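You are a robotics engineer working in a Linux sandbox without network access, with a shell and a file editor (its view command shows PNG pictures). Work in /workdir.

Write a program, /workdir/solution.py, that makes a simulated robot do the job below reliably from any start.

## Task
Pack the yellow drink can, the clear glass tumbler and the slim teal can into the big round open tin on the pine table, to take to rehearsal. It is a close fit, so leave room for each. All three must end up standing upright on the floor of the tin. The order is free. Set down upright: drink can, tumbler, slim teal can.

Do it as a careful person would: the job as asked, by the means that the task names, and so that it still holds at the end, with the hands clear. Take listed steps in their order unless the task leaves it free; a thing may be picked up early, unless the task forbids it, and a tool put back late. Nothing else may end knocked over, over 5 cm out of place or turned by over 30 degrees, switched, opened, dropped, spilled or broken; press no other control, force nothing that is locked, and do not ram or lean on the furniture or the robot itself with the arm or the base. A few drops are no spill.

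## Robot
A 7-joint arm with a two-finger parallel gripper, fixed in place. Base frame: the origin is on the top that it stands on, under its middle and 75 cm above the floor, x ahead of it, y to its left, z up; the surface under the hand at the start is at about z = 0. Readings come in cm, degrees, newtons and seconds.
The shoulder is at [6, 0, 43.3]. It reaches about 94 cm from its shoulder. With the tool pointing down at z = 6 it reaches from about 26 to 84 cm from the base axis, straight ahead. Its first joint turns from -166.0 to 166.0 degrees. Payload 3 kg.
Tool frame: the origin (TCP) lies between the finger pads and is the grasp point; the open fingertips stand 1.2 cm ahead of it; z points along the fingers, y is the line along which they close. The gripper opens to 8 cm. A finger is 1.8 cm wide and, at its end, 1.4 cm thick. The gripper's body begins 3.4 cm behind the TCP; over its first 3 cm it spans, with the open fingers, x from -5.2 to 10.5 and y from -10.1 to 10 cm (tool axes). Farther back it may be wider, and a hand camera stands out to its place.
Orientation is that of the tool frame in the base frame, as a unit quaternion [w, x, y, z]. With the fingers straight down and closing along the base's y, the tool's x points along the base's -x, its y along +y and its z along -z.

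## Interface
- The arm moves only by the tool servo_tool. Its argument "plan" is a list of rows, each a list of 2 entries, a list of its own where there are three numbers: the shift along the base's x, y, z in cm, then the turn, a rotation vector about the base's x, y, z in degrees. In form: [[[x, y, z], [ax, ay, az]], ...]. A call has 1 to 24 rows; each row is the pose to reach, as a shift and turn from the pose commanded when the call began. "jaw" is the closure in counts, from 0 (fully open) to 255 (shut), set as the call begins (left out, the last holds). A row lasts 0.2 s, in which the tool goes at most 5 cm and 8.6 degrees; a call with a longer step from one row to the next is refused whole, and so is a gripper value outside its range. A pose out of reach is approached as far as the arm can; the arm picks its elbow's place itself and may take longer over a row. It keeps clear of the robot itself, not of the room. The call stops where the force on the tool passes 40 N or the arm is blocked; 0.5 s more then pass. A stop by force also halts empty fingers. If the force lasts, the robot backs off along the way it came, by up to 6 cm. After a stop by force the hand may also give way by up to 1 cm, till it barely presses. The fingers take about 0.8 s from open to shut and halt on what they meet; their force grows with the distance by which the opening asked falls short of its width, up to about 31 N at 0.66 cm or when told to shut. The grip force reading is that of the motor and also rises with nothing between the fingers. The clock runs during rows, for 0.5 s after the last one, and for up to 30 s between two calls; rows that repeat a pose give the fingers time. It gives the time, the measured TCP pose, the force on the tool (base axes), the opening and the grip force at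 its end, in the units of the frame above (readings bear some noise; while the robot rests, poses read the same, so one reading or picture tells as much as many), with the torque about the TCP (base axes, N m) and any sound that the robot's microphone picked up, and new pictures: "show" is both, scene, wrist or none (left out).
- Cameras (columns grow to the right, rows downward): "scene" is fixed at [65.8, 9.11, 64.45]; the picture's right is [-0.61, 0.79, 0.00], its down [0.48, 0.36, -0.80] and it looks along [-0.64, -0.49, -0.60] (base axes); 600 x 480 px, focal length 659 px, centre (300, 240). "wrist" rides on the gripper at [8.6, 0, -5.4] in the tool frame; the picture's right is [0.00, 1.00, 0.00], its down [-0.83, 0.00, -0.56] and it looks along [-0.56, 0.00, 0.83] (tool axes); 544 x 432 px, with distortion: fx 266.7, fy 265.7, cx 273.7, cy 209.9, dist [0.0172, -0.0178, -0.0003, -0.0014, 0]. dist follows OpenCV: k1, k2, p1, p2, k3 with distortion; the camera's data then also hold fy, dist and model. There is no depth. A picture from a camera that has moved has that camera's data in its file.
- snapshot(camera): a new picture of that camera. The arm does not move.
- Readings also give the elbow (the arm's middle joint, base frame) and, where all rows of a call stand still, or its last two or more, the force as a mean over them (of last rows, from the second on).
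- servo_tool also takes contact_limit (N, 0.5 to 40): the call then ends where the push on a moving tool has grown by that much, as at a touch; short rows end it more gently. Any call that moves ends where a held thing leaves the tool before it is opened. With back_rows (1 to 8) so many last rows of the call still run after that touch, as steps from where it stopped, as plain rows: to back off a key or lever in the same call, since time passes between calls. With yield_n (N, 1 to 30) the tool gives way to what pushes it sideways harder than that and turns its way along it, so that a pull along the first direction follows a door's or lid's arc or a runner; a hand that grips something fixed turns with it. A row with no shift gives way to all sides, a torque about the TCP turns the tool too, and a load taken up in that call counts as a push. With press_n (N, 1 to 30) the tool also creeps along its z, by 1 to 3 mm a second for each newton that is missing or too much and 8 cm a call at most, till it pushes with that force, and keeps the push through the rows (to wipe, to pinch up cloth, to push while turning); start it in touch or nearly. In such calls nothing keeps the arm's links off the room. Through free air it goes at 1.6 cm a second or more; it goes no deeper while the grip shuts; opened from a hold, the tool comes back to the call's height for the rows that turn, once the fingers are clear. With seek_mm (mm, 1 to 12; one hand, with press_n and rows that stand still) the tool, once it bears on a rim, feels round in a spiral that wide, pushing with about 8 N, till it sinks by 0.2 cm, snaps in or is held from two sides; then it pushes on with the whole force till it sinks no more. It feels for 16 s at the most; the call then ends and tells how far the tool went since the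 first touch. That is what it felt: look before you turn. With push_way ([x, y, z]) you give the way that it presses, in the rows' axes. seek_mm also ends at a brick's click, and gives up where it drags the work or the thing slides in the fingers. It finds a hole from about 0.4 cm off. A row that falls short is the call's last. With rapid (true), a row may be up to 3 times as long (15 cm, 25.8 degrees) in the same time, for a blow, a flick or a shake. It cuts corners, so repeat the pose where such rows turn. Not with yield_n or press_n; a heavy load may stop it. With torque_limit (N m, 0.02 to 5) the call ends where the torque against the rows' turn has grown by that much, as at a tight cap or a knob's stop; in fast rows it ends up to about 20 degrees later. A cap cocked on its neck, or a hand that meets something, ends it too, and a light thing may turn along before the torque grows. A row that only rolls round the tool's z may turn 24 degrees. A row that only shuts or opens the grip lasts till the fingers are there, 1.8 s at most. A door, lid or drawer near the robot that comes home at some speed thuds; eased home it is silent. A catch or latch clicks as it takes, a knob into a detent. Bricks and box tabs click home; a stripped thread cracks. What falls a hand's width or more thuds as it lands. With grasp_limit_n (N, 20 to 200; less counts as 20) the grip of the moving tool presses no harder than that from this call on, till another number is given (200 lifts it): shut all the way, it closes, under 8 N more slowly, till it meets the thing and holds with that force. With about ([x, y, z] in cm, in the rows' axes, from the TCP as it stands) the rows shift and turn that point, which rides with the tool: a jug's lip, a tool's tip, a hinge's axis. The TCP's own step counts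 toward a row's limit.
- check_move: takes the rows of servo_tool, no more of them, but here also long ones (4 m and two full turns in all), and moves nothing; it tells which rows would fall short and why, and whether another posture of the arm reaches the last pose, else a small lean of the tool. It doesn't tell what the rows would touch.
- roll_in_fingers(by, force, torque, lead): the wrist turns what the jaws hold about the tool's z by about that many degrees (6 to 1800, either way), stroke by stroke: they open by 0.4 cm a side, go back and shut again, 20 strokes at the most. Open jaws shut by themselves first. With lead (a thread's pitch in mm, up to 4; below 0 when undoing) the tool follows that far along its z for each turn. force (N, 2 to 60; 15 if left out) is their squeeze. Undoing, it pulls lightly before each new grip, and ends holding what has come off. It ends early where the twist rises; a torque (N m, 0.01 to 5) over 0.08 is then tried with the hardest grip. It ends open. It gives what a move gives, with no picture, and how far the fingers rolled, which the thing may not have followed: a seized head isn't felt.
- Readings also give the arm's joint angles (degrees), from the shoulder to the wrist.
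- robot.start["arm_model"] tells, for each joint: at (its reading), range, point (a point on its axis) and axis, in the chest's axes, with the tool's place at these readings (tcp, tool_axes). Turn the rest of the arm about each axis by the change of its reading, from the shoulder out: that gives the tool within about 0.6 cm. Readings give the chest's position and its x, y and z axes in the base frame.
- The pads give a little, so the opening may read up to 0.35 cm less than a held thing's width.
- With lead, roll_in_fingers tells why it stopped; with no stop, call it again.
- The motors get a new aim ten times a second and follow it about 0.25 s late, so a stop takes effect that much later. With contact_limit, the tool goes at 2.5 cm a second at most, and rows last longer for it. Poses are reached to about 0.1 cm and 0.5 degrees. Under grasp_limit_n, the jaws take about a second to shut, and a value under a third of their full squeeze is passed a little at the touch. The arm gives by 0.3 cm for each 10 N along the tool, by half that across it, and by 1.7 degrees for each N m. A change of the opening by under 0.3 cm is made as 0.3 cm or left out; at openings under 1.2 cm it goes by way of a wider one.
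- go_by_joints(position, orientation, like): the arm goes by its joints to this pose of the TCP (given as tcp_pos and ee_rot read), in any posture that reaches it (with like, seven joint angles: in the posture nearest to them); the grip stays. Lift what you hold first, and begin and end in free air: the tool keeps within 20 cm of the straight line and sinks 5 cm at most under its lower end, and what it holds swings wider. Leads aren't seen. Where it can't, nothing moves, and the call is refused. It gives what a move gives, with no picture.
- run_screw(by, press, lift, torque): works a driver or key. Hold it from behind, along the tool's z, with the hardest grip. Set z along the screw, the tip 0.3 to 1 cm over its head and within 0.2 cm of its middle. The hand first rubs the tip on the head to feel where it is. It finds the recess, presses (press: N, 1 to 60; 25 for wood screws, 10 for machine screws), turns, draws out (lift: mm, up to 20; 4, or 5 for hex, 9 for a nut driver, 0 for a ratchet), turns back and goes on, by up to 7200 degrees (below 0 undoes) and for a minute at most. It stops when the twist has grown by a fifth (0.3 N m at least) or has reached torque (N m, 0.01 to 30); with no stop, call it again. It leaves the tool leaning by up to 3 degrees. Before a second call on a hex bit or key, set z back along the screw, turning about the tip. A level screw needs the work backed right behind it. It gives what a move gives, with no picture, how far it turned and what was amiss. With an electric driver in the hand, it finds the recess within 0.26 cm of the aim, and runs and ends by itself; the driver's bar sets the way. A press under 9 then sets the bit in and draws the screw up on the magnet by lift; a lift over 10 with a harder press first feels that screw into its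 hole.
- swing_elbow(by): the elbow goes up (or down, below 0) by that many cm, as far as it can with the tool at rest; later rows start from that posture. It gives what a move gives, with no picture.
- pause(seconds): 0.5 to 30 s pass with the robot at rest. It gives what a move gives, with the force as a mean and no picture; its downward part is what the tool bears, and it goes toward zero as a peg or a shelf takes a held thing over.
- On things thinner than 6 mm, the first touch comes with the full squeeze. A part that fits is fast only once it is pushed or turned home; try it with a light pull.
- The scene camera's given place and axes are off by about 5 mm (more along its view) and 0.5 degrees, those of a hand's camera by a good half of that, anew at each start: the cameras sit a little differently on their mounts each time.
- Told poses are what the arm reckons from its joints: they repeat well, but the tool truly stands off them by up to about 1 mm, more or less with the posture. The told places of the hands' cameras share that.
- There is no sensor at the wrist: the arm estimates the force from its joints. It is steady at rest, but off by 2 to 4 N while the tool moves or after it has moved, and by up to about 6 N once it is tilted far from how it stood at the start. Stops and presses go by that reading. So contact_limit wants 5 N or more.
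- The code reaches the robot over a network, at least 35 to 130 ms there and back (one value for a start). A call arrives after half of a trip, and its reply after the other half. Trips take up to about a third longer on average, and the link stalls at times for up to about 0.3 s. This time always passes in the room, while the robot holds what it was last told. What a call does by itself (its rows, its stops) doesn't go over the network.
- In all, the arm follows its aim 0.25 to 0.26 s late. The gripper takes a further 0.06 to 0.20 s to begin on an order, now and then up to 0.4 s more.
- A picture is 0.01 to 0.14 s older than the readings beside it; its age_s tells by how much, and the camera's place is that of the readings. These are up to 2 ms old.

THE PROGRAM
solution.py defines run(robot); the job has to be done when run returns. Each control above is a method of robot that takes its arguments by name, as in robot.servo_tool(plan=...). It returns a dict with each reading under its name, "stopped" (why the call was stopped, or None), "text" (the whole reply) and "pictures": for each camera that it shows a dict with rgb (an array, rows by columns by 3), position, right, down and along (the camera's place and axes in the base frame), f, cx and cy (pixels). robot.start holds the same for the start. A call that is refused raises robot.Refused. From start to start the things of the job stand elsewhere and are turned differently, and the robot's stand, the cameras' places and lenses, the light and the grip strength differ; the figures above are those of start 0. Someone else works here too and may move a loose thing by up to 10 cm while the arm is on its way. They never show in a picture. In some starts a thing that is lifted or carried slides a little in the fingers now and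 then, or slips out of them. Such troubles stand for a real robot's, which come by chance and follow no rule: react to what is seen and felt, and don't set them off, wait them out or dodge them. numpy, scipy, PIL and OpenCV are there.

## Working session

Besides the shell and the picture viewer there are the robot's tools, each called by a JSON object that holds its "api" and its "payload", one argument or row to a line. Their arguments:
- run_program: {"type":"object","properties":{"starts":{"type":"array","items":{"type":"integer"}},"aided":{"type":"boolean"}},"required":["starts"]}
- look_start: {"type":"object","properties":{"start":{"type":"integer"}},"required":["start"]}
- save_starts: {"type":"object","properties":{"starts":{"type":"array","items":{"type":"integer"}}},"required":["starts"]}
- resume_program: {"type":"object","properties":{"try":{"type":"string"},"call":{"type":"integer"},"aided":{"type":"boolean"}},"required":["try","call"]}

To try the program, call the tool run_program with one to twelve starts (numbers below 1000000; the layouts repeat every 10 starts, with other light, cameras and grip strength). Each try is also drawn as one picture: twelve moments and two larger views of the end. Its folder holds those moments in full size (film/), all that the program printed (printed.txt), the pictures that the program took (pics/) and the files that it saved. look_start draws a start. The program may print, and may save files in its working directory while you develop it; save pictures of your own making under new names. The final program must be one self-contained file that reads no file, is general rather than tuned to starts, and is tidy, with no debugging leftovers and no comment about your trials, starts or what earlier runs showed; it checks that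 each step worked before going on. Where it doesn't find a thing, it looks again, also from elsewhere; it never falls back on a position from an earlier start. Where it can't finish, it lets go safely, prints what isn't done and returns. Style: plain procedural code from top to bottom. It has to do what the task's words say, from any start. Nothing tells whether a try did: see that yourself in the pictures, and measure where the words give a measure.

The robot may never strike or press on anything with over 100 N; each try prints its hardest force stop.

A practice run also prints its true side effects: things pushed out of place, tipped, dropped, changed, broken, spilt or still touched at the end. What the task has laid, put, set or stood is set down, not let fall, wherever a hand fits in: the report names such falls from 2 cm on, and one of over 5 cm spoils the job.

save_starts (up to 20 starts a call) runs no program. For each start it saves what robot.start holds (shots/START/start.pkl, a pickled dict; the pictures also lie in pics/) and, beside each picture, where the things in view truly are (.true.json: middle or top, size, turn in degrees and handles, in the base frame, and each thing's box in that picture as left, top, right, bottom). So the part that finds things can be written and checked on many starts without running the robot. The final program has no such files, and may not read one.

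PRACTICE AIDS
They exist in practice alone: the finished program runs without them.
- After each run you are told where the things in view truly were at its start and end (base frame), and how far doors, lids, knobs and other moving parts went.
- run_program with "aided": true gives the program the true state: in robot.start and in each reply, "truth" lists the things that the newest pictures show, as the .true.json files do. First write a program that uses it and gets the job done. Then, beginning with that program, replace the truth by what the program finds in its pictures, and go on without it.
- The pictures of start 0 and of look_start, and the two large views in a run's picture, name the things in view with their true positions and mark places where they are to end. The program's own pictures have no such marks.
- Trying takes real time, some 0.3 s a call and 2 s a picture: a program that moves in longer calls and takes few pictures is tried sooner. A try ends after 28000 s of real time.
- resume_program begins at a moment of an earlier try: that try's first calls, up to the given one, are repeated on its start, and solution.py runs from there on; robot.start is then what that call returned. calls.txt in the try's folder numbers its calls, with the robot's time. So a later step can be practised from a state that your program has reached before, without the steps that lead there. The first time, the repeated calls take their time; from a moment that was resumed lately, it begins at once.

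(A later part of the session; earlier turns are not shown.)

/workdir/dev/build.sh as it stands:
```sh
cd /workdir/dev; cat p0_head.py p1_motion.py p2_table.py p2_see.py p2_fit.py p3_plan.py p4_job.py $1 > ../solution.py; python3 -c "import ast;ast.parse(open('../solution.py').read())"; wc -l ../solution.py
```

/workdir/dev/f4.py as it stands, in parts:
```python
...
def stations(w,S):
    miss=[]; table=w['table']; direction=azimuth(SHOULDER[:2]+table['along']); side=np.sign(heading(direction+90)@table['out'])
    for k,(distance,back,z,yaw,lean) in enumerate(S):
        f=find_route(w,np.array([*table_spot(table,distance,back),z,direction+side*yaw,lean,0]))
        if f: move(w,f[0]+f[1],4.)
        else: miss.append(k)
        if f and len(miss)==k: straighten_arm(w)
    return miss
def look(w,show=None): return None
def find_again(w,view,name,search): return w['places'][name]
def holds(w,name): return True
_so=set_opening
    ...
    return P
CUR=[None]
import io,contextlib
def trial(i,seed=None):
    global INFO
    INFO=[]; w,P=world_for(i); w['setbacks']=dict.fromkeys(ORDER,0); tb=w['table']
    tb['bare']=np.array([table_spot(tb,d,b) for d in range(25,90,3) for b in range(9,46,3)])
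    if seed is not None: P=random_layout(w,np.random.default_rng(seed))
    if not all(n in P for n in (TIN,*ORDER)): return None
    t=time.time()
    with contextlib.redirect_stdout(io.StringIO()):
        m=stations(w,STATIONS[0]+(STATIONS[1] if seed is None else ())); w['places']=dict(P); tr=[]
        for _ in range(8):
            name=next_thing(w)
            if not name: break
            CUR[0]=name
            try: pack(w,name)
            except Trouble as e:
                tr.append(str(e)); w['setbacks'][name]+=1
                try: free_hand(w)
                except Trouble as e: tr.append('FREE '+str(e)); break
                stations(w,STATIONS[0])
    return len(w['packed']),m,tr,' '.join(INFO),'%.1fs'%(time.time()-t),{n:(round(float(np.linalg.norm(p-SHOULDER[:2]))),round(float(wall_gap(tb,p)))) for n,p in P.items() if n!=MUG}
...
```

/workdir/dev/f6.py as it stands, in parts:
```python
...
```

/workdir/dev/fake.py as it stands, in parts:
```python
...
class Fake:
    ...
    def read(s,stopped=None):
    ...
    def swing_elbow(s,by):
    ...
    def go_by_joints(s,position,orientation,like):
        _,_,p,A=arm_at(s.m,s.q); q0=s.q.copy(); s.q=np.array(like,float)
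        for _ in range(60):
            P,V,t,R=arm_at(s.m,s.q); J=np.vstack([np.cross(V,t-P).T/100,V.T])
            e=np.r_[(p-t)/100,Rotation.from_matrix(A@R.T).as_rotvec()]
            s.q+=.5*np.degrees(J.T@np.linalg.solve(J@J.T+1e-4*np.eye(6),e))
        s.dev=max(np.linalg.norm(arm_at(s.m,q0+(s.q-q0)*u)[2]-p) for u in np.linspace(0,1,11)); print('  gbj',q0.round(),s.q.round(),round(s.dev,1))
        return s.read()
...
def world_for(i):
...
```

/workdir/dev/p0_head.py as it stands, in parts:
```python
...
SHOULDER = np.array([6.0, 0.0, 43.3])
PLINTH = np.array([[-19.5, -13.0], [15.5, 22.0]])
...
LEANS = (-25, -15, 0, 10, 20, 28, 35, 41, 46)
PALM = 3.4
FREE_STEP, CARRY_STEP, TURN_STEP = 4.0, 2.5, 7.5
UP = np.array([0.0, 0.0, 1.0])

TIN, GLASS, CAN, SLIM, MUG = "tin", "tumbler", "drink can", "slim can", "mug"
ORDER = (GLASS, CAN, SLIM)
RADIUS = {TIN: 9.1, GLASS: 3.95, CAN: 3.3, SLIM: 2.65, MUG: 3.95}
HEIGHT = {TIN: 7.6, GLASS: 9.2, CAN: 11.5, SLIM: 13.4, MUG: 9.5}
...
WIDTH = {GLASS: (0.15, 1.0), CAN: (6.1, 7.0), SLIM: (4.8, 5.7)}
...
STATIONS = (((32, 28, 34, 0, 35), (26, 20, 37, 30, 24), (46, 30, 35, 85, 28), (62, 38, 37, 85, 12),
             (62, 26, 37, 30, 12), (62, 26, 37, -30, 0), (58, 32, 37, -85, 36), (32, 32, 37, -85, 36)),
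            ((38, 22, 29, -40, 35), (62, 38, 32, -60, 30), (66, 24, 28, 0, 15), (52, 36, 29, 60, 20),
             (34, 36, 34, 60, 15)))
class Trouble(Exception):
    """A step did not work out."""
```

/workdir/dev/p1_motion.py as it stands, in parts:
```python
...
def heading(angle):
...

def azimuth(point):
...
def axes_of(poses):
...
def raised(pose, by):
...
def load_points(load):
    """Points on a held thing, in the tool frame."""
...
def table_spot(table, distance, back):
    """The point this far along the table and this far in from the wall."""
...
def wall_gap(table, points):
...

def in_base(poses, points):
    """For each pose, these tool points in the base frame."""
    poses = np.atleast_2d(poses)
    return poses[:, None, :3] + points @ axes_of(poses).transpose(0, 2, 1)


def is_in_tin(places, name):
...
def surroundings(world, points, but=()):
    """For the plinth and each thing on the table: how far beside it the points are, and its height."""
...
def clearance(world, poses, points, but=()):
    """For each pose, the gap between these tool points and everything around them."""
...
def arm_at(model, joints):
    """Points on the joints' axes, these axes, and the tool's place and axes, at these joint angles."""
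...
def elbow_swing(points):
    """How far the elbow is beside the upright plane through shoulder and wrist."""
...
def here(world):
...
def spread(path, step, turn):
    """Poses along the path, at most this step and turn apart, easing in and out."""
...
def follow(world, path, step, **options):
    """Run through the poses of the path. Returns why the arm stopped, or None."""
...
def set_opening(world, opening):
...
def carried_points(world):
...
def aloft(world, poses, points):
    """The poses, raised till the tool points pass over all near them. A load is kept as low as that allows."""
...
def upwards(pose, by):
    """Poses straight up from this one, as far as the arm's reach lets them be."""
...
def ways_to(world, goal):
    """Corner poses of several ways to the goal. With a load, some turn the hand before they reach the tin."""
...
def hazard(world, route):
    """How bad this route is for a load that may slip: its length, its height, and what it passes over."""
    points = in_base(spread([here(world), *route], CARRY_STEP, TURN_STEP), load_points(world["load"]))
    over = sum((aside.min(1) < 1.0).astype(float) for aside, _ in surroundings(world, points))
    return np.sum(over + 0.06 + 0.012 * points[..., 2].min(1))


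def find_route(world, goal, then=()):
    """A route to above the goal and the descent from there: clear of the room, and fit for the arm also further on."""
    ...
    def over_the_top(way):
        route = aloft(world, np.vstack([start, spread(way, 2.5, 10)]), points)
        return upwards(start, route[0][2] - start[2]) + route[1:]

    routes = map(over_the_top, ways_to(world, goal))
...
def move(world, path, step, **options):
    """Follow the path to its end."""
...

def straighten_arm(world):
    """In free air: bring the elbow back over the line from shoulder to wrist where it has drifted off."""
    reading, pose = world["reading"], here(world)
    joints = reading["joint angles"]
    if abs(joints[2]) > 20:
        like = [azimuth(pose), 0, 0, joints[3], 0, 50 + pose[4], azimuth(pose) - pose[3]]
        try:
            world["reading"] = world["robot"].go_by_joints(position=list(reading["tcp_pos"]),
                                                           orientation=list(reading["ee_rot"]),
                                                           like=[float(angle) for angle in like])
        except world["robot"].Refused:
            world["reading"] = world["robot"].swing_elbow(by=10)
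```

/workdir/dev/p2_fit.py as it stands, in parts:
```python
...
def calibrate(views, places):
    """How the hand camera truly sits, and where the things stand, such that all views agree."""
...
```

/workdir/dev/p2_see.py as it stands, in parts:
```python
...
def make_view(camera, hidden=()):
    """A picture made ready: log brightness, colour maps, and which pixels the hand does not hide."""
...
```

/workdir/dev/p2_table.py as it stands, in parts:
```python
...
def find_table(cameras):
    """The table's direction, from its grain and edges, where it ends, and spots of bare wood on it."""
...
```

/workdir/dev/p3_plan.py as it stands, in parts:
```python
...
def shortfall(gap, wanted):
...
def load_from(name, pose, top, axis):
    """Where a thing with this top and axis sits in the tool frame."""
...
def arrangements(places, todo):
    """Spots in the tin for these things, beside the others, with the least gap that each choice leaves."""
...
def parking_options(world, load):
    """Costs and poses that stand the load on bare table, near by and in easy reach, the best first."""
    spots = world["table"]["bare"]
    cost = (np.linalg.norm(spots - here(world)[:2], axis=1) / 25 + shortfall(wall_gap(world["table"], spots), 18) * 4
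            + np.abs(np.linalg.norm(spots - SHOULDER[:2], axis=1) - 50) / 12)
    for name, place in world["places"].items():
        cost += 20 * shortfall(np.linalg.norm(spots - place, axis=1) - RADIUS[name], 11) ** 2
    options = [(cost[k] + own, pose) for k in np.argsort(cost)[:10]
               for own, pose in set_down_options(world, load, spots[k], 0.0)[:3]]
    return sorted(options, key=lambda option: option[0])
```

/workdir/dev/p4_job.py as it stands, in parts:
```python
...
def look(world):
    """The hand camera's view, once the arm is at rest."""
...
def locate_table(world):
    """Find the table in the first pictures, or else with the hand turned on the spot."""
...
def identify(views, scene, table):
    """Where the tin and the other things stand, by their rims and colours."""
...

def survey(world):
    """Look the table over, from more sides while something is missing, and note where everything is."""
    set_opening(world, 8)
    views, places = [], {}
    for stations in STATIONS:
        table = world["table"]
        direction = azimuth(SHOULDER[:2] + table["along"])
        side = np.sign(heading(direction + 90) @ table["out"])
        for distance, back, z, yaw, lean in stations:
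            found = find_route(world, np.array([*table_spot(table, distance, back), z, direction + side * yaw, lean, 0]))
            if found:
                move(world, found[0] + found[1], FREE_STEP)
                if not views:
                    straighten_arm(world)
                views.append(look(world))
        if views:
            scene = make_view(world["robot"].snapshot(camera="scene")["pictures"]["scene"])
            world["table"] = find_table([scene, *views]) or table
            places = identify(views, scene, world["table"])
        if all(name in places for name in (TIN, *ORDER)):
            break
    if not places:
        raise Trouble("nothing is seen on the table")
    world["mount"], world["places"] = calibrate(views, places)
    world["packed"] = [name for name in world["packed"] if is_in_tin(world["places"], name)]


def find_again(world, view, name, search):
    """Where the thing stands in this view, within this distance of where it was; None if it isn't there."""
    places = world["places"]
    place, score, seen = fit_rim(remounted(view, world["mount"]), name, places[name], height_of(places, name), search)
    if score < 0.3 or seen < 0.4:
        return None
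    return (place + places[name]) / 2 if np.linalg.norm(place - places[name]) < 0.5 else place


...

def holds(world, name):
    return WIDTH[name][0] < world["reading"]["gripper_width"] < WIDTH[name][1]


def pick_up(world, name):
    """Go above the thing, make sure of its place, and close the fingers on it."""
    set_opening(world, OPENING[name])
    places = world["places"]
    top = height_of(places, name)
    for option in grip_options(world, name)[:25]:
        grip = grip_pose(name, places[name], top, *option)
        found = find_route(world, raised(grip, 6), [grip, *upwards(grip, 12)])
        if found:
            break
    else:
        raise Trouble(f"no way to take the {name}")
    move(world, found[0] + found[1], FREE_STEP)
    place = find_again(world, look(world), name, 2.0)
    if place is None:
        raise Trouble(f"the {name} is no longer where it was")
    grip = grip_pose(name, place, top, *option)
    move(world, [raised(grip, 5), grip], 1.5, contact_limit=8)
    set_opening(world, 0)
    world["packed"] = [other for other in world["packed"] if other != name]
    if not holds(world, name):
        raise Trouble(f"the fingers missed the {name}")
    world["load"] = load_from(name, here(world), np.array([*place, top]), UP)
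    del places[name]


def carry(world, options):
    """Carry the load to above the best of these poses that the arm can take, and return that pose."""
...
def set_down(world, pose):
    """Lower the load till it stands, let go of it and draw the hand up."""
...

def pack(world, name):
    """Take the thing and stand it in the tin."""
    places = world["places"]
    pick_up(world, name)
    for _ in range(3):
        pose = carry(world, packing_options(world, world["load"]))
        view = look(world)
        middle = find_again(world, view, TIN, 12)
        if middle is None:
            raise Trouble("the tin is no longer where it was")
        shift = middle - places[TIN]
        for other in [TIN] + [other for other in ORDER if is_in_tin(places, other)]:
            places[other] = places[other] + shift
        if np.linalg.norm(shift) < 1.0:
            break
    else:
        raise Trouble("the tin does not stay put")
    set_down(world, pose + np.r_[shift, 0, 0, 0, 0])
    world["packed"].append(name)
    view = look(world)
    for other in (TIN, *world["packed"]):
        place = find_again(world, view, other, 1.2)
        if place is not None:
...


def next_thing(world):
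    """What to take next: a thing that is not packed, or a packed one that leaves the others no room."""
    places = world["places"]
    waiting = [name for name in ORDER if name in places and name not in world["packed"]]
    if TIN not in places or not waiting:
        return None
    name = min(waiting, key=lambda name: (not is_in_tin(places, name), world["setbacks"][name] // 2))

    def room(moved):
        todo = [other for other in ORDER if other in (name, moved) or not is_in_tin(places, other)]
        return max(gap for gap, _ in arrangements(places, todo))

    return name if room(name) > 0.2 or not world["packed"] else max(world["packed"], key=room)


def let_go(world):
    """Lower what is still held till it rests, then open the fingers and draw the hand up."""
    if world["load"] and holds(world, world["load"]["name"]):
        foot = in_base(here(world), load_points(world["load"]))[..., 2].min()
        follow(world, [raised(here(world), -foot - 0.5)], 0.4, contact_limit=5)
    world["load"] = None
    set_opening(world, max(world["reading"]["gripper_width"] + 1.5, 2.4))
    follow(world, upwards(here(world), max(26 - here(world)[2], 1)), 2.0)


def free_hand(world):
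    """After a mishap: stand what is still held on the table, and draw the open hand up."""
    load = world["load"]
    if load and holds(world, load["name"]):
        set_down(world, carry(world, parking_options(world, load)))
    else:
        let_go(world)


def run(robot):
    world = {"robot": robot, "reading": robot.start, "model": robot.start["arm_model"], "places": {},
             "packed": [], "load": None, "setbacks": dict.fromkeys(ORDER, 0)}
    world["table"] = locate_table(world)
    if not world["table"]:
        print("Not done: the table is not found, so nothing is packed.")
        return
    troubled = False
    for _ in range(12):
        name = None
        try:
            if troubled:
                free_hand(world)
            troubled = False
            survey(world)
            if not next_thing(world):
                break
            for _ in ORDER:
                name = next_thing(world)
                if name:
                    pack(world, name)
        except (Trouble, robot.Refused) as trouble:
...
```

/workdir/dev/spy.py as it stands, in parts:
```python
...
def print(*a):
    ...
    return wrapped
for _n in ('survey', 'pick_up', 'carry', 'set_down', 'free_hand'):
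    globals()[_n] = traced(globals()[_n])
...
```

```bash
cd /workdir/dev; cat > f7.py <<'E'
exec(open('fake.py').read())
def why(world, poses):
    model, joints = world["model"], np.array(world["reading"]["joint angles"], float)
    low, high = np.transpose(model["range"])
    def margins():
        points, pivots = arm_at(model, joints)[:2]
        arm = np.array([points[2], points[3], points[4] - 38 * pivots[4], points[4], points[6]])
        return np.r_[joints - low - 1, high - 1 - joints, 16 - elbow_swing(points), wall_gap(world["table"], arm) - [14, 14, 14, 7, 7]]
    m0=margins()
    least = np.minimum(m0 - np.r_[np.full(14, 0.5), 6, np.full(5, 1.0)], 0); worst=m0.copy(); jump=0
    for pose, axes in zip(poses, axes_of(poses)):
        before = joints.copy()
        for _ in range(2):
            points, pivots, tcp, tool = arm_at(model, joints)
            jacobian = np.vstack([np.cross(pivots, tcp - points).T / 100, pivots.T])
            error = np.r_[(pose[:3] - tcp) / 100, Rotation.from_matrix(axes @ tool.T).as_rotvec()]
            joints += np.degrees(jacobian.T @ np.linalg.solve(jacobian @ jacobian.T + 1e-5 * np.eye(6), error))
        worst=np.minimum(worst,margins()); jump=max(jump,np.abs(joints - before).max())
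    return {int(k):(round(m0[k],1),round(worst[k],1)) for k in np.nonzero(worst<least)[0]},round(jump),joints.round()
for i in (68,353,358,324,266):
    w,P=world_for(i); tb=w['table']; direction=azimuth(SHOULDER[:2]+tb['along'])
    distance,back,z,yaw,lean=STATIONS[0][0]
    goal=np.array([*table_spot(tb,distance,back),z,direction,lean,0]); start=here(w); pts=carried_points(w)
    print(i,start.round(),goal.round(),clearance(w,[start],pts))
    for way in ways_to(w,goal)[:4]:
        route=aloft(w,np.vstack([start,spread(way,2.5,10)]),pts)
        print('   ',clearance(w,route,pts).min().round(1),why(w,spread([start,*route],2.5,TURN_STEP)))
E
python3 f7.py
```

```text
68 [33. -8. 26.  0.  0. -0.] [32. 19. 34. 44. 35.  0.] [-1.71142821]
    -1.7 ({}, 5, array([ 86., -14., -48., 141., -11.,  84.,   3.]))
    -1.7 ({10: (np.float64(-0.3), np.float64(-1.3))}, 5, array([ 93., -16., -54., 141., -13.,  84.,   5.]))
    -1.7 ({}, 11, array([103., -21., -64., 141., -17.,  86.,   9.]))
    -1.7 ({}, 8, array([ 90., -15., -52., 141., -12.,  84.,   4.]))
353 [ 32. -10.  30.   0.  -0.  -0.] [36. 15. 34. 45. 35.  0.] [1.82848302]
    1.8 ({}, 6, array([ 68., -10., -36., 140., -12.,  83.,  -5.]))
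    1.8 ({10: (np.float64(0.9), np.float64(-1.4))}, 5, array([ 71., -10., -38., 140., -12.,  83.,  -5.]))
    1.8 ({}, 5, array([ 74., -11., -42., 140., -13.,  83.,  -4.]))
    1.8 ({}, 7, array([ 68., -10., -36., 140., -12.,  83.,  -5.]))
358 [33. -8. 23.  0.  0. -0.] [32. 19. 34. 45. 35.  0.] [-2.3023549]
    -2.3 ({}, 6, array([ 84., -13., -45., 142., -10.,  83.,   3.]))
    -2.3 ({10: (np.float64(-0.7), np.float64(-1.8))}, 5, array([ 91., -15., -51., 142., -12.,  84.,   5.]))
    -2.3 ({}, 8, array([100., -19., -59., 141., -15.,  85.,   8.]))
    -2.3 ({}, 7, array([ 87., -14., -47., 142., -11.,  84.,   4.]))
324 [33. -4. 25.  0.  0. -0.] [32. 19. 34. 46. 35.  0.] [-0.05083371]
    -0.1 ({}, 6, array([ 94., -16., -53., 141., -13.,  84.,   5.]))
    -0.1 ({}, 5, array([100., -19., -60., 141., -15.,  85.,   8.]))
    -0.1 ({}, 45, array([ 81., -12., -41., 142., -10.,  83.,   2.]))
    -0.1 ({}, 10, array([ 96., -17., -56., 141., -14.,  84.,   6.]))
266 [33. -6. 23.  0. -0. -0.] [32. 20. 34. 44. 35.  0.] [-1.9373921]
    -1.9 ({}, 5, array([-45., -54.,  78., 139.,  33.,  96., -43.]))
    -1.9 ({}, 5, array([-43., -50.,  77., 140.,  30.,  94., -40.]))
    -1.9 ({}, 5, array([-43., -49.,  77., 140.,  30.,  93., -40.]))
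    -1.9 ({}, 6, array([-43., -48.,  77., 140.,  29.,  93., -39.]))
```

```bash
cd /workdir/dev; cat > ed.py <<'E'
def sub(f,a,b):
    s=open(f).read(); assert s.count(a)==1,(f,a,s.count(a)); open(f,'w').write(s.replace(a,b))
def between(f,a,b,new):
    s=open(f).read(); i=s.index(a); j=s.index(b,i) if b else len(s); open(f,'w').write(s[:i]+new+s[j:])
E
python3 - <<'E'
from ed import *
sub('p1_motion.py','''        return upwards(start, route[0][2] - start[2]) + route[1:]
''','''        rise = route[0][2] - start[2]
        return upwards(start, rise if rise > 1.5 else 0) + route[1:]
''')
sub('p1_motion.py','''    over = sum((aside.min(1) < 1.0).astype(float) for aside, _ in surroundings(world, points))
    return np.sum(over + 0.06 + 0.012 * points[..., 2].min(1))
''','''    over = sum((aside.min(1) < 1.0).astype(float) for aside, _ in surroundings(world, points))
    brink = edge_gap(world["table"], points.mean(1)) < 5.0
    return np.sum(over + 2.0 * brink + 0.06 + 0.012 * points[..., 2].min(1))
''')
sub('p1_motion.py','''def in_base(poses''','''def edge_gap(table, points):
    """How far the points are inside the table's front edge and far end."""
    offset = points[..., :2] - SHOULDER[:2]
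    return np.minimum(offset @ table["out"] - table["front"], table["far"] - offset @ table["along"])


def in_base(poses''')
sub('p3_plan.py','''    spots = world["table"]["bare"]
    cost = (np.linalg.norm(spots - here(world)[:2], axis=1) / 25 + shortfall(wall_gap(world["table"], spots), 18) * 4
            + np.abs(np.linalg.norm(spots - SHOULDER[:2], axis=1) - 50) / 12)
''','''    table, spots = world["table"], world["table"]["bare"]
    cost = (np.linalg.norm(spots - here(world)[:2], axis=1) / 25
            + np.abs(np.linalg.norm(spots - SHOULDER[:2], axis=1) - 50) / 12
            + 4 * shortfall(wall_gap(table, spots), 18) + 4 * shortfall(edge_gap(table, spots), 15))
''')
sub('p4_job.py','''    else:
        raise Trouble(f"no way to take the {name}")''','''    else:
        world["refusals"][name] += 1
        raise Trouble(f"no way to take the {name}")''')
between('p4_job.py','def next_thing','def let_go','''def next_thing(world):
    """What to pack next: the lowest thing that is waiting, or a packed one that leaves the others no room."""
    places = world["places"]
    waiting = [name for name in ORDER if name in places and name not in world["packed"] and world["refusals"][name] < 3]
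    if TIN not in places or not waiting:
        return None

    def room(moved):
        todo = [name for name in ORDER if name == moved or name not in world["packed"]]
        return max(gap for gap, _ in arrangements(places, todo))

    return max(world["packed"], key=room) if world["packed"] and room(None) < 0.2 else waiting[0]


def make_way(world, name):
    """Stand aside what hinders the hand: taller things in the tin, and neighbours where no grip was found."""
    places = world["places"]
    for other in reversed(ORDER):
        if other != name and other in places:
            taller = is_in_tin(places, other) and HEIGHT[other] > HEIGHT[name]
            close = world["refusals"][name] > 0 and np.linalg.norm(places[other] - places[name]) < 12
            if taller or close:
                pick_up(world, other)
                park(world)


''')
sub('p4_job.py','''def pack(world, name):''','''def park(world):
    """Stand the load on the table."""
    set_down(world, carry(world, parking_options(world, world["load"])))


def pack(world, name):''')
between('p4_job.py','def let_go',None,'''def let_go(world):
    """Lower what is still held till it rests, then open the fingers and draw the hand up."""
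    if holds(world):
        foot = in_base(here(world), load_points(world["load"]))[..., 2].min()
        follow(world, [raised(here(world), -foot - 0.5)], 0.4, contact_limit=5)
    world["load"] = None
    set_opening(world, max(world["reading"]["gripper_width"] + 1.5, 2.4))
    if here(world)[2] < 20:
        follow(world, upwards(here(world), 21 - here(world)[2]), 2.0, contact_limit=12)


def run(robot):
    world = {"robot": robot, "reading": robot.start, "model": robot.start["arm_model"], "places": {},
             "packed": [], "load": None, "refusals": dict.fromkeys(ORDER, 0)}
    world["table"] = locate_table(world)
    if not world["table"]:
        print("Not done: the table is not found, so nothing is packed.")
        return
    troubled = False
    for _ in range(ROUNDS):
        try:
            if holds(world):
                park(world)
            elif troubled:
                let_go(world)
            troubled = False
            survey(world)
            if not next_thing(world):
                break
            for _ in ORDER:
                name = next_thing(world)
                if name:
                    make_way(world, name)
                    pack(world, name)
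        except (Trouble, robot.Refused) as trouble:
            print(f"Trying again: {trouble}")
            troubled = True
    if troubled:
        let_go(world)
    for name in ORDER:
        if name not in world["packed"]:
            print(f"Not done: the {name} does not stand in the tin.")
''')
between('p4_job.py','def holds','def pick_up','''def holds(world):
    """Whether the opening of the fingers shows that the load is between them."""
    load = world["load"]
    return bool(load) and WIDTH[load["name"]][0] < world["reading"]["gripper_width"] < WIDTH[load["name"]][1]


''')
sub('p4_job.py','''    if not holds(world, name):
        raise Trouble(f"the fingers missed the {name}")
    world["load"] = load_from(name, here(world), np.array([*place, top]), UP)
    del places[name]
''','''    world["load"] = load_from(name, here(world), np.array([*place, top]), UP)
    if not holds(world):
        raise Trouble(f"the fingers missed the {name}")
    del places[name]
''')
s=open('p4_job.py').read().replace('holds(world, name)','holds(world)'); open('p4_job.py','w').write(s)
sub('p0_head.py','PALM = 3.4\n','PALM = 3.4\nROUNDS = 14\n')
sub('spy.py',"'free_hand')","'let_go')")
sub('f4.py','def holds(w,name): return True','def holds(w): return bool(w["load"])')
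sub('f4.py',"w['setbacks']=","w['refusals']=")
sub('f4.py',"""            CUR[0]=name
            try: pack(w,name)""","""            try: make_way(w,name); pack(w,name)""")
sub('f4.py',"""; w['setbacks'][name]+=1
                try: free_hand(w)""","""
                try: park(w) if holds(w) else let_go(w)""")
sub('f4.py',"CUR=[None]","""CUR=[None]
_pu=pick_up
def pick_up(w,name):
    CUR[0]=name; return _pu(w,name)""")
E
sh build.sh spy.py; python3 f6.py | grep -c FAIL; python3 f4.py 0 60
```

```text
1031 ../solution.py
0
6 (2, [], ['no way to take the slim can', 'no way to take the slim can', 'no way to take the slim can'], 'h7.8 tu y67 l-0 h8.2 dr y50 l-0', '3.6s', {'tin': (37, 23), 'tumbler': (41, 48), 'drink can': (59, 35), 'slim can': (33, 7)})
9 (2, [], ['no way to take the slim can', 'no way to take the slim can', 'no way to take the slim can'], 'h7.8 tu y-31 l-0 h12.2 dr y-55 l20', '4.4s', {'tin': (33, 30), 'tumbler': (70, 36), 'drink can': (81, 43), 'slim can': (39, 4)})
16 (3, [], ['no way to set the drink can down'], 'h7.3 tu y16 l-0 h2.4 dr y20 l-25 h9.4 dr y-40 l-0 h6.6 sl y35 l-0', '9.8s', {'tin': (46, 14), 'tumbler': (36, 32), 'drink can': (81, 7), 'slim can': (67, 11)})
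22 (1, [], ['no way to set the drink can down', 'no way to take the drink can', 'no way to take the drink can', 'no way to take the drink can', 'no way to take the slim can', 'no way to take the slim can', 'no way to take the slim can'], 'h10.3 tu y-20 l-0 h1.6 dr y20 l-25', '46.7s', {'tin': (35, 14), 'tumbler': (62, 25), 'drink can': (82, 7), 'slim can': (53, 32)})
23 (3, [], ['no way to take the tumbler'], 'h1.5 sl y20 l28 h8.9 tu y52 l41 h10.2 dr y35 l20 h13.6 sl y-55 l-0', '6.9s', {'tin': (64, 15), 'tumbler': (18, 34), 'drink can': (80, 14), 'slim can': (25, 37)})
27 (3, [], ['no way to set the drink can down'], 'h8.2 tu y26 l-0 h1.5 dr y-10 l-25 h11.3 dr y-55 l-0 h7.4 sl y50 l28', '7.3s', {'tin': (38, 15), 'tumbler': (36, 46), 'drink can': (76, 5), 'slim can': (84, 23)})
31 (2, [], ['no way to take the tumbler', 'no way to take the tumbler', 'no way to take the tumbler'], 'h7.6 dr y65 l20 h7.8 sl y20 l20', '4.4s', {'tin': (46, 33), 'tumbler': (27, 8), 'drink can': (27, 48), 'slim can': (26, 24)})
35 (2, [], ['no way to take the slim can', 'no way to take the slim can', 'no way to take the slim can'], 'h8.5 tu y95 l-0 h11.4 dr y35 l-25', '7.0s', {'tin': (45, 41), 'tumbler': (81, 40), 'drink can': (49, 5), 'slim can': (34, 5)})
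56 (3, [], ['no way to take the slim can'], 'h15.2 tu y8 l20 h10.1 dr y-55 l-0 h7.0 sl y20 l-15', '7.5s', {'tin': (66, 28), 'tumbler': (27, 32), 'drink can': (37, 31), 'slim can': (41, 6)})
```

```bash
cd /workdir/dev; cat > f8.py <<'E'
import sys; sys.argv=['x']
src=open('f4.py').read().split("if __name__")[0]; exec(src)
exec(open('f7.py').read().split('\n',1)[1].split('for i in (68')[0])
_st=stations
def stations(w,S):
    global WW; WW=w
    q=np.round(w['reading']['joint angles']); m=_st(w,S); print('stations',q,here(w).round(),m,np.round(w['reading']['joint angles']),file=sys.stderr); return m
print(trial(22,22))
w=WW; print(w['places'])
E
python3 f8.py
```

```text
(1, [], ['no way to set the drink can down', 'no way to take the drink can', 'no way to take the drink can', 'no way to take the drink can', 'no way to take the slim can', 'no way to take the slim can', 'no way to take the slim can'], 'h10.3 tu y-20 l-0 h1.6 dr y20 l-25', '43.2s', {'tin': (35, 14), 'tumbler': (62, 25), 'drink can': (82, 7), 'slim can': (53, 32)})
{'mug': array([67.63921348, 69.86848534]), 'tin': array([41.20365069, -1.27851888]), 'slim can': array([48.2716874 , 31.89038488]), 'tumbler': array([43.81451974,  1.63973077]), 'drink can': array([55.70603997, 19.64300007])}stations [ -8. -14.  -0. 165.  -0.  30.  -9.] [ 34.  17.  37. 130.  36.   0.] [] [ 19. -37.  30. 163. -23.  55. -72.]
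stations [  32.   27.  -26.  119. -118.  -27.   96.] [ 56.  20.  24.  42. -25.   0.] [0, 1, 2, 3, 4, 5, 6, 7] [  32.   27.  -26.  119. -118.  -27.   96.]
stations [  32.   27.  -26.  119. -118.  -27.   96.] [ 56.  20.  24.  42. -25.   0.] [0, 1, 2, 3, 4, 5, 6, 7] [  32.   27.  -26.  119. -118.  -27.   96.]
stations [  32.   27.  -26.  119. -118.  -27.   96.] [ 56.  20.  24.  42. -25.   0.] [0, 1, 2, 3, 4, 5, 6, 7] [  32.   27.  -26.  119. -118.  -27.   96.]
stations [  32.   27.  -26.  119. -118.  -27.   96.] [ 56.  20.  24.  42. -25.   0.] [0, 1, 2, 3, 4, 5, 6, 7] [  32.   27.  -26.  119. -118.  -27.   96.]
stations [  32.   27.  -26.  119. -118.  -27.   96.] [ 56.  20.  24.  42. -25.   0.] [0, 1, 2, 3, 4, 5, 6, 7] [  32.   27.  -26.  119. -118.  -27.   96.]
stations [  32.   27.  -26.  119. -118.  -27.   96.] [ 56.  20.  24.  42. -25.   0.] [0, 1, 2, 3, 4, 5, 6, 7] [  32.   27.  -26.  119. -118.  -27.   96.]
stations [  32.   27.  -26.  119. -118.  -27.   96.] [ 56.  20.  24.  42. -25.   0.] [0, 1, 2, 3, 4, 5, 6, 7] [  32.   27.  -26.  119. -118.  -27.   96.]
```

```bash
cd /workdir/dev; python3 - <<'E'
from ed import *
between('p1_motion.py','def straighten_arm',None,'''def straighten_arm(world, pose):
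    """In free air: go to this pose by the joints, with the elbow over the line from shoulder to wrist."""
    qx, qy, qz, qw = Rotation.from_matrix(axes_of(pose)).as_quat().tolist()
    like = np.array([azimuth(pose), 0, 0, 140, 0, 50 + pose[4], azimuth(pose) - pose[3]])
    try:
        world["reading"] = world["robot"].go_by_joints(position=pose[:3].tolist(), orientation=[qw, qx, qy, qz],
                                                       like=like.tolist())
    except world["robot"].Refused:
        world["reading"] = world["robot"].swing_elbow(by=10)


''')
between('p4_job.py','def survey','def find_again','''def station_pose(table, distance, back, z, yaw, lean):
    direction = azimuth(SHOULDER[:2] + table["along"])
    side = np.sign(heading(direction + 90) @ table["out"])
    return np.array([*table_spot(table, distance, back), z, direction + side * yaw, lean, 0])


def survey(world):
    """Look the table over, from more sides while something is missing, and note where everything is."""
    set_opening(world, 8)
    views, places = [], {}
    for stations in STATIONS:
        poses = [station_pose(world["table"], *station) for station in stations]
        for pose in poses:
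            found = find_route(world, pose)
            if found:
                move(world, found[0] + found[1], FREE_STEP)
                if not views and abs(world["reading"]["joint angles"][2]) > 20:
                    straighten_arm(world, here(world))
                views.append(look(world))
        if not views:
            straighten_arm(world, poses[0])
            raise Trouble("the arm found no way over the table")
        scene = make_view(world["robot"].snapshot(camera="scene")["pictures"]["scene"])
        world["table"] = find_table([scene, *views]) or world["table"]
        places = identify(views, scene, world["table"])
        if all(name in places for name in (TIN, *ORDER)):
            break
    if not places:
        raise Trouble("nothing is seen on the table")
    world["mount"], world["places"] = calibrate(views, places)
    world["packed"] = [name for name in world["packed"] if is_in_tin(world["places"], name)]


''')
sub('f4.py','''        if f and len(miss)==k: straighten_arm(w)
''','''        if f and len(miss)==k and abs(w['reading']['joint angles'][2])>20: straighten_arm(w,here(w))
    if len(miss)==len(S): straighten_arm(w,station_pose(table,*S[0]))
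''')
sub('fake.py',"_,_,p,A=arm_at(s.m,s.q); q0=s.q.copy()","p=np.array(position); A=Rotation.from_quat([*orientation[1:],orientation[0]]).as_matrix(); q0=s.q.copy()")
E
sh build.sh spy.py; python3 f4.py 22 23; (python3 f4.py 60 130 > /tmp/f4a.txt &) ; python3 f4.py 130 200; sleep 20; cat /tmp/f4a.txt
```

```text
1034 ../solution.py
22 (3, [], ['no way to set the drink can down', 'no way to set the slim can down'], 'h10.3 tu y-20 l-0 h1.6 dr y20 l-25 h12.2 dr y50 l-0 h0.6 sl y20 l-0 h14.1 sl y-55 l-0', '27.7s', {'tin': (35, 14), 'tumbler': (62, 25), 'drink can': (82, 7), 'slim can': (53, 32)})
138 (3, [], ['no way to take the tumbler'], 'h1.2 sl y20 l20 h11.0 tu y32 l0 h9.6 dr y-70 l-0 h6.0 sl y35 l-0', '5.0s', {'tin': (55, 32), 'tumbler': (32, 9), 'drink can': (35, 30), 'slim can': (29, 18)})
147 (2, [], ['no way to take the slim can', 'no way to take the slim can', 'no way to take the slim can'], 'h8.4 tu y16 l-0 h10.4 dr y65 l-0', '3.4s', {'tin': (52, 36), 'tumbler': (38, 10), 'drink can': (64, 23), 'slim can': (34, 4)})
151 (3, [], ['no way to set the drink can down'], 'h7.5 tu y25 l-0 h1.6 dr y5 l-25 h8.4 dr y-40 l-0 h8.1 sl y35 l20', '9.8s', {'tin': (37, 34), 'tumbler': (63, 26), 'drink can': (54, 5), 'slim can': (81, 24)})
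154 (2, [], ['no way to take the slim can', 'no way to take the slim can', 'no way to take the slim can'], 'h7.8 tu y17 l-0 h8.8 dr y-55 l20', '3.6s', {'tin': (63, 17), 'tumbler': (79, 44), 'drink can': (28, 23), 'slim can': (53, 4)})
164 (1, [], ['no way to take the drink can', 'no way to take the drink can', 'no way to take the drink can', 'no way to take the slim can', 'no way to take the slim can', 'no way to take the slim can'], 'h8.7 tu y-30 l0', '3.0s', {'tin': (38, 23), 'tumbler': (30, 13), 'drink can': (27, 9), 'slim can': (83, 4)})
166 (2, [], ['no way to take the slim can', 'no way to take the slim can', 'no way to take the slim can'], 'h8.3 tu y23 l28 h9.8 dr y20 l-0', '4.1s', {'tin': (62, 25), 'tumbler': (23, 20), 'drink can': (66, 47), 'slim can': (29, 5)})
177 (3, [], ['no way to set the drink can down'], 'h8.1 tu y-86 l-0 h1.9 dr y20 l-25 h10.2 dr y110 l-0 h7.1 sl y20 l-0', '10.5s', {'tin': (33, 30), 'tumbler': (52, 41), 'drink can': (65, 6), 'slim can': (49, 9)})
185 (0, [], ['no way to set the tumbler down', 'FREE no way to set the tumbler down'], '', '24.2s', {'tin': (54, 22), 'tumbler': (40, 7), 'drink can': (33, 36), 'slim can': (36, 15)})
196 (2, [], ['no way to take the tumbler', 'no way to take the tumbler', 'no way to take the tumbler'], 'h7.2 dr y-10 l-0 h7.1 sl y-25 l-0', '4.2s', {'tin': (41, 34), 'tumbler': (25, 9), 'drink can': (44, 9), 'slim can': (74, 32)})
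197 (2, [], ['no way to take the drink can', 'no way to take the drink can', 'no way to take the drink can'], 'h7.5 tu y16 l-0 h6.4 sl y5 l20', '3.2s', {'tin': (55, 21), 'tumbler': (80, 48), 'drink can': (29, 5), 'slim can': (26, 39)})
76 (2, [], ['no way to take the slim can', 'no way to take the slim can', 'no way to take the slim can'], 'h7.6 tu y-31 l-0 h14.0 dr y80 l46', '3.3s', {'tin': (33, 29), 'tumbler': (41, 14), 'drink can': (18, 19), 'slim can': (28, 6)})
82 (3, [], ['no way to set the slim can down'], 'h8.1 tu y27 l28 h9.2 dr y-25 l-0 h0.6 sl y20 l-0 h10.2 sl y65 l-0', '7.9s', {'tin': (33, 42), 'tumbler': (23, 28), 'drink can': (33, 9), 'slim can': (48, 39)})
87 (2, [], ['no way to take the slim can', 'no way to take the slim can', 'no way to take the slim can'], 'h7.6 tu y9 l28 h7.4 dr y5 l-0', '3.8s', {'tin': (47, 25), 'tumbler': (23, 29), 'drink can': (35, 46), 'slim can': (28, 6)})
106 (3, [], ['no way to set the slim can down'], 'h9.7 tu y15 l28 h13.2 dr y20 l-0 h2.3 sl y20 l-25 h11.6 sl y-70 l-0', '10.4s', {'tin': (46, 42), 'tumbler': (23, 19), 'drink can': (40, 28), 'slim can': (68, 6)})
107 (2, [], ['no way to take the slim can', 'no way to take the slim can', 'no way to take the slim can'], 'h7.3 tu y31 l-0 h8.8 dr y35 l-0', '8.7s', {'tin': (46, 27), 'tumbler': (67, 27), 'drink can': (75, 15), 'slim can': (36, 6)})
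113 (3, [], ['no way to take the tumbler'], 'h1.5 dr y20 l20 h11.5 tu y17 l0 h8.3 dr y-10 l-0 h6.0 sl y65 l-0', '6.6s', {'tin': (57, 26), 'tumbler': (34, 7), 'drink can': (26, 17), 'slim can': (66, 42)})
114 (3, [], ['no way to take the drink can'], 'h7.4 tu y17 l-0 h1.5 sl y20 l41 h8.6 dr y140 l46 h6.2 sl y65 l-0', '5.1s', {'tin': (64, 31), 'tumbler': (50, 44), 'drink can': (27, 12), 'slim can': (26, 19)})
117 (3, [], ['no way to set the drink can down'], 'h7.9 tu y-85 l-0 h1.5 dr y-55 l-25 h8.0 dr y-70 l-0 h8.0 sl y20 l10', '9.3s', {'tin': (37, 27), 'tumbler': (54, 43), 'drink can': (43, 5), 'slim can': (80, 45)})
```

```bash
cd /workdir/dev; cat > f9.py <<'E'
"""the ten layouts with one thing shifted by up to 10 cm"""
import sys
A=sys.argv[1:]; src=open('f4.py').read().split("if __name__")[0]; exec(src)
import glob,json
LAY={}
for i in range(60):
    LAY.setdefault(i%10,{}).update(world_for(i)[1])
def random_layout(w,rng):
    tb=w['table']; P=dict(LAY[CURI[0]%10])
    n=(GLASS,CAN,SLIM,TIN)[rng.integers(4)]
    while True:
        p=P[n]+rng.uniform(6,10)*heading(rng.uniform(0,360))
        pl=np.linalg.norm(np.maximum(np.maximum(PLINTH[0]-p,p-PLINTH[1]),0))
        if pl>RADIUS[n]+.3 and wall_gap(tb,p)>RADIUS[n]+1 and edge_gap(tb,p)>RADIUS[n]+1 and all(np.linalg.norm(p-P[o])>RADIUS[o]+RADIUS[n]+.5 for o in P if o!=n): P[n]=p; CURI[1]=n; return P
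CURI=[0,0]
if not A:
    for k,P in LAY.items():
        tb=world_for(k)[0]['table']; print(k,{n:(round(float(np.linalg.norm(p-SHOULDER[:2]))),round(float(wall_gap(tb,p))),round(float(edge_gap(tb,p)))) for n,p in P.items()})
else:
  for seed in range(int(A[0]),int(A[1])):
    CURI[0]=seed%60; r=trial(seed%60,seed)
    if r[0]<3 or r[1] or r[2]: print(seed,CURI[1],r,flush=True)
E
python3 f9.py; (python3 f9.py 0 110 > /tmp/f9a.txt &) ; python3 f9.py 110 220; sleep 15; cat /tmp/f9a.txt
```

```text
0 {'drink can': (19, 34, 19), 'tumbler': (46, 39, 14), 'slim can': (54, 21, 32), 'tin': (35, 16, 37), 'mug': (75, 8, 37)}
1 {'drink can': (61, 27, 27), 'tumbler': (61, 43, 11), 'slim can': (83, 15, 25), 'tin': (43, 23, 31)}
2 {'drink can': (50, 38, 16), 'tumbler': (34, 32, 22), 'slim can': (82, 21, 9), 'tin': (47, 11, 44)}
3 {'drink can': (18, 31, 8), 'tumbler': (32, 33, 5), 'slim can': (43, 33, 6), 'tin': (51, 9, 29), 'mug': (87, 6, 24)}
4 {'drink can': (68, 43, 11), 'tumbler': (78, 41, 13), 'slim can': (79, 20, 27), 'tin': (60, 19, 35)}
5 {'drink can': (40, 50, 6), 'tumbler': (69, 47, 9), 'slim can': (85, 32, 6), 'tin': (31, 23, 33)}
6 {'drink can': (40, 36, 19), 'tumbler': (63, 41, 14), 'slim can': (86, 12, 16), 'tin': (47, 18, 37)}
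7 {'drink can': (36, 45, 9), 'tumbler': (61, 44, 10), 'slim can': (72, 22, 32), 'tin': (49, 25, 30), 'mug': (94, 9, 14)}
8 {'drink can': (62, 43, 11), 'tumbler': (55, 28, 26), 'slim can': (57, 18, 36), 'tin': (39, 16, 38)}
9 {'drink can': (17, 29, 24), 'tumbler': (41, 37, 17), 'slim can': (54, 37, 17), 'tin': (40, 17, 36)}
113 drink can (2, [], ['no way to set the slim can down', 'no way to set the slim can down', 'no way to set the slim can down', 'no way to set the slim can down', 'no way to set the slim can down', 'no way to set the slim can down'], 'h10.1 tu y63 l0 h8.3 dr y65 l28 h0.6 sl y20 l-0 h0.4 sl y20 l-0 h0.4 sl y20 l-0 h0.4 sl y20 l-0 h0.4 sl y20 l-0 h0.4 sl y20 l-0', '14.0s', {'drink can': (24, 30), 'tumbler': (32, 32), 'slim can': (43, 32), 'tin': (51, 9)})
135 drink can (3, [], ['no way to set the slim can down'], 'h8.5 tu y-72 l-0 h8.8 dr y170 l-0 h2.5 sl y20 l28 h6.3 sl y80 l-0', '9.4s', {'drink can': (40, 43), 'tumbler': (69, 48), 'slim can': (85, 33), 'tin': (31, 23)})
152 slim can (2, [], ['no way to take the slim can', 'no way to take the slim can', 'no way to take the slim can'], 'h8.3 tu y-15 l-0 h9.8 dr y-100 l-0', '2.3s', {'drink can': (50, 37), 'tumbler': (34, 31), 'slim can': (89, 18), 'tin': (47, 9)})
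195 drink can (2, [], ['no way to set the slim can down', 'FREE no way to set the slim can down'], 'h8.5 tu y-72 l-0 h9.0 dr y170 l-0', '23.1s', {'drink can': (36, 45), 'tumbler': (69, 48), 'slim can': (85, 33), 'tin': (31, 23)})
206 slim can (2, [], ['no way to take the slim can', 'no way to take the slim can', 'no way to take the slim can'], 'h7.5 tu y67 l-0 h7.5 dr y50 l-0', '3.3s', {'drink can': (40, 35), 'tumbler': (63, 40), 'slim can': (92, 6), 'tin': (47, 17)})
15 tin (1, [], ['no way to set the drink can down', 'no way to set the drink can down', 'no way to set the drink can down', 'no way to set the drink can down', 'no way to set the drink can down', 'no way to set the drink can down', 'no way to set the drink can down'], 'h8.9 tu y-31 l-0 h1.0 dr y20 l-0 h0.4 dr y20 l-0 h0.4 dr y20 l-0 h0.4 dr y20 l-0 h0.4 dr y20 l-0 h0.4 dr y20 l-0 h0.4 dr y20 l-0', '7.9s', {'drink can': (40, 50), 'tumbler': (69, 48), 'slim can': (85, 33), 'tin': (29, 32)})
16 slim can (2, [], ['no way to take the slim can', 'no way to take the slim can', 'no way to take the slim can'], 'h7.5 tu y67 l-0 h7.5 dr y50 l-0', '2.6s', {'drink can': (40, 35), 'tumbler': (63, 40), 'slim can': (94, 10), 'tin': (47, 17)})
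20 tin (3, [], ['no way to set the slim can down'], 'h9.0 tu y-59 l-0 h10.4 dr y65 l41 h0.6 sl y20 l-0 h6.5 sl y20 l-0', '6.0s', {'drink can': (19, 35), 'tumbler': (46, 40), 'slim can': (54, 22), 'tin': (31, 15)})
41 slim can (2, [], ['no way to take the slim can', 'no way to take the slim can', 'no way to take the slim can'], 'h7.6 tu y15 l-0 h8.9 dr y65 l-0', '2.5s', {'drink can': (61, 26), 'tumbler': (61, 42), 'slim can': (92, 13), 'tin': (43, 22)})
46 slim can (2, [], ['no way to take the slim can', 'no way to take the slim can', 'no way to take the slim can'], 'h8.1 tu y24 l-0 h10.1 dr y35 l-0', '3.2s', {'drink can': (40, 34), 'tumbler': (63, 39), 'slim can': (89, 15), 'tin': (47, 16)})
63 drink can (2, [], ['no way to set the slim can down', 'no way to set the slim can down', 'no way to set the slim can down', 'no way to set the slim can down', 'no way to set the slim can down', 'no way to set the slim can down'], 'h13.7 tu y-57 l0 h18.8 dr y65 l28 h1.1 sl y20 l-0 h0.4 sl y20 l-0 h0.4 sl y20 l-0 h0.4 sl y20 l-0 h0.4 sl y20 l-0 h0.4 sl y20 l-0', '19.0s', {'drink can': (25, 34), 'tumbler': (32, 33), 'slim can': (43, 33), 'tin': (51, 9)})
75 slim can (2, [], ['no way to set the slim can down', 'no way to set the slim can down', 'no way to set the slim can down', 'no way to set the slim can down', 'no way to set the slim can down', 'no way to set the slim can down'], 'h8.7 tu y-86 l-0 h7.8 dr y50 l-0 h2.4 sl y20 l10 h0.4 sl y20 l-0 h0.4 sl y20 l-0 h0.4 sl y20 l-0 h0.4 sl y20 l-0 h0.4 sl y20 l-0', '15.4s', {'drink can': (40, 50), 'tumbler': (69, 48), 'slim can': (79, 31), 'tin': (31, 23)})
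82 slim can (3, [], ['no way to set the slim can down'], 'h7.3 tu y31 l0 h7.7 dr y-10 l-0 h1.7 sl y20 l-0 h6.0 sl y65 l-0', '7.4s', {'drink can': (50, 39), 'tumbler': (34, 34), 'slim can': (79, 32), 'tin': (47, 12)})
91 slim can (2, [], ['no way to take the slim can', 'no way to take the slim can', 'no way to take the slim can'], 'h7.6 tu y15 l-0 h8.9 dr y65 l-0', '3.0s', {'drink can': (61, 26), 'tumbler': (61, 43), 'slim can': (82, 5), 'tin': (43, 22)})
92 drink can (2, [], ['no way to set the slim can down', 'no way to set the slim can down', 'no way to set the slim can down', 'no way to set the slim can down', 'no way to set the slim can down', 'no way to set the slim can down'], 'h8.3 tu y-29 l-0 h9.2 dr y-40 l-0 h2.5 sl y20 l20 h0.4 sl y20 l-0 h0.4 sl y20 l-0 h0.4 sl y20 l-0 h0.4 sl y20 l-0 h0.4 sl y20 l-0', '7.5s', {'drink can': (51, 43), 'tumbler': (34, 31), 'slim can': (82, 21), 'tin': (47, 9)})
101 drink can (3, [], ['no way to set the slim can down'], 'h8.2 tu y24 l-0 h12.6 dr y50 l-0 h2.1 sl y20 l28 h7.8 sl y-25 l-0', '8.0s', {'drink can': (58, 19), 'tumbler': (61, 42), 'slim can': (83, 13), 'tin': (43, 22)})
106 slim can (2, [], ['no way to take the slim can', 'no way to take the slim can', 'no way to take the slim can'], 'h8.1 tu y24 l-0 h10.1 dr y35 l-0', '4.1s', {'drink can': (40, 34), 'tumbler': (63, 39), 'slim can': (92, 10), 'tin': (47, 16)})
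```

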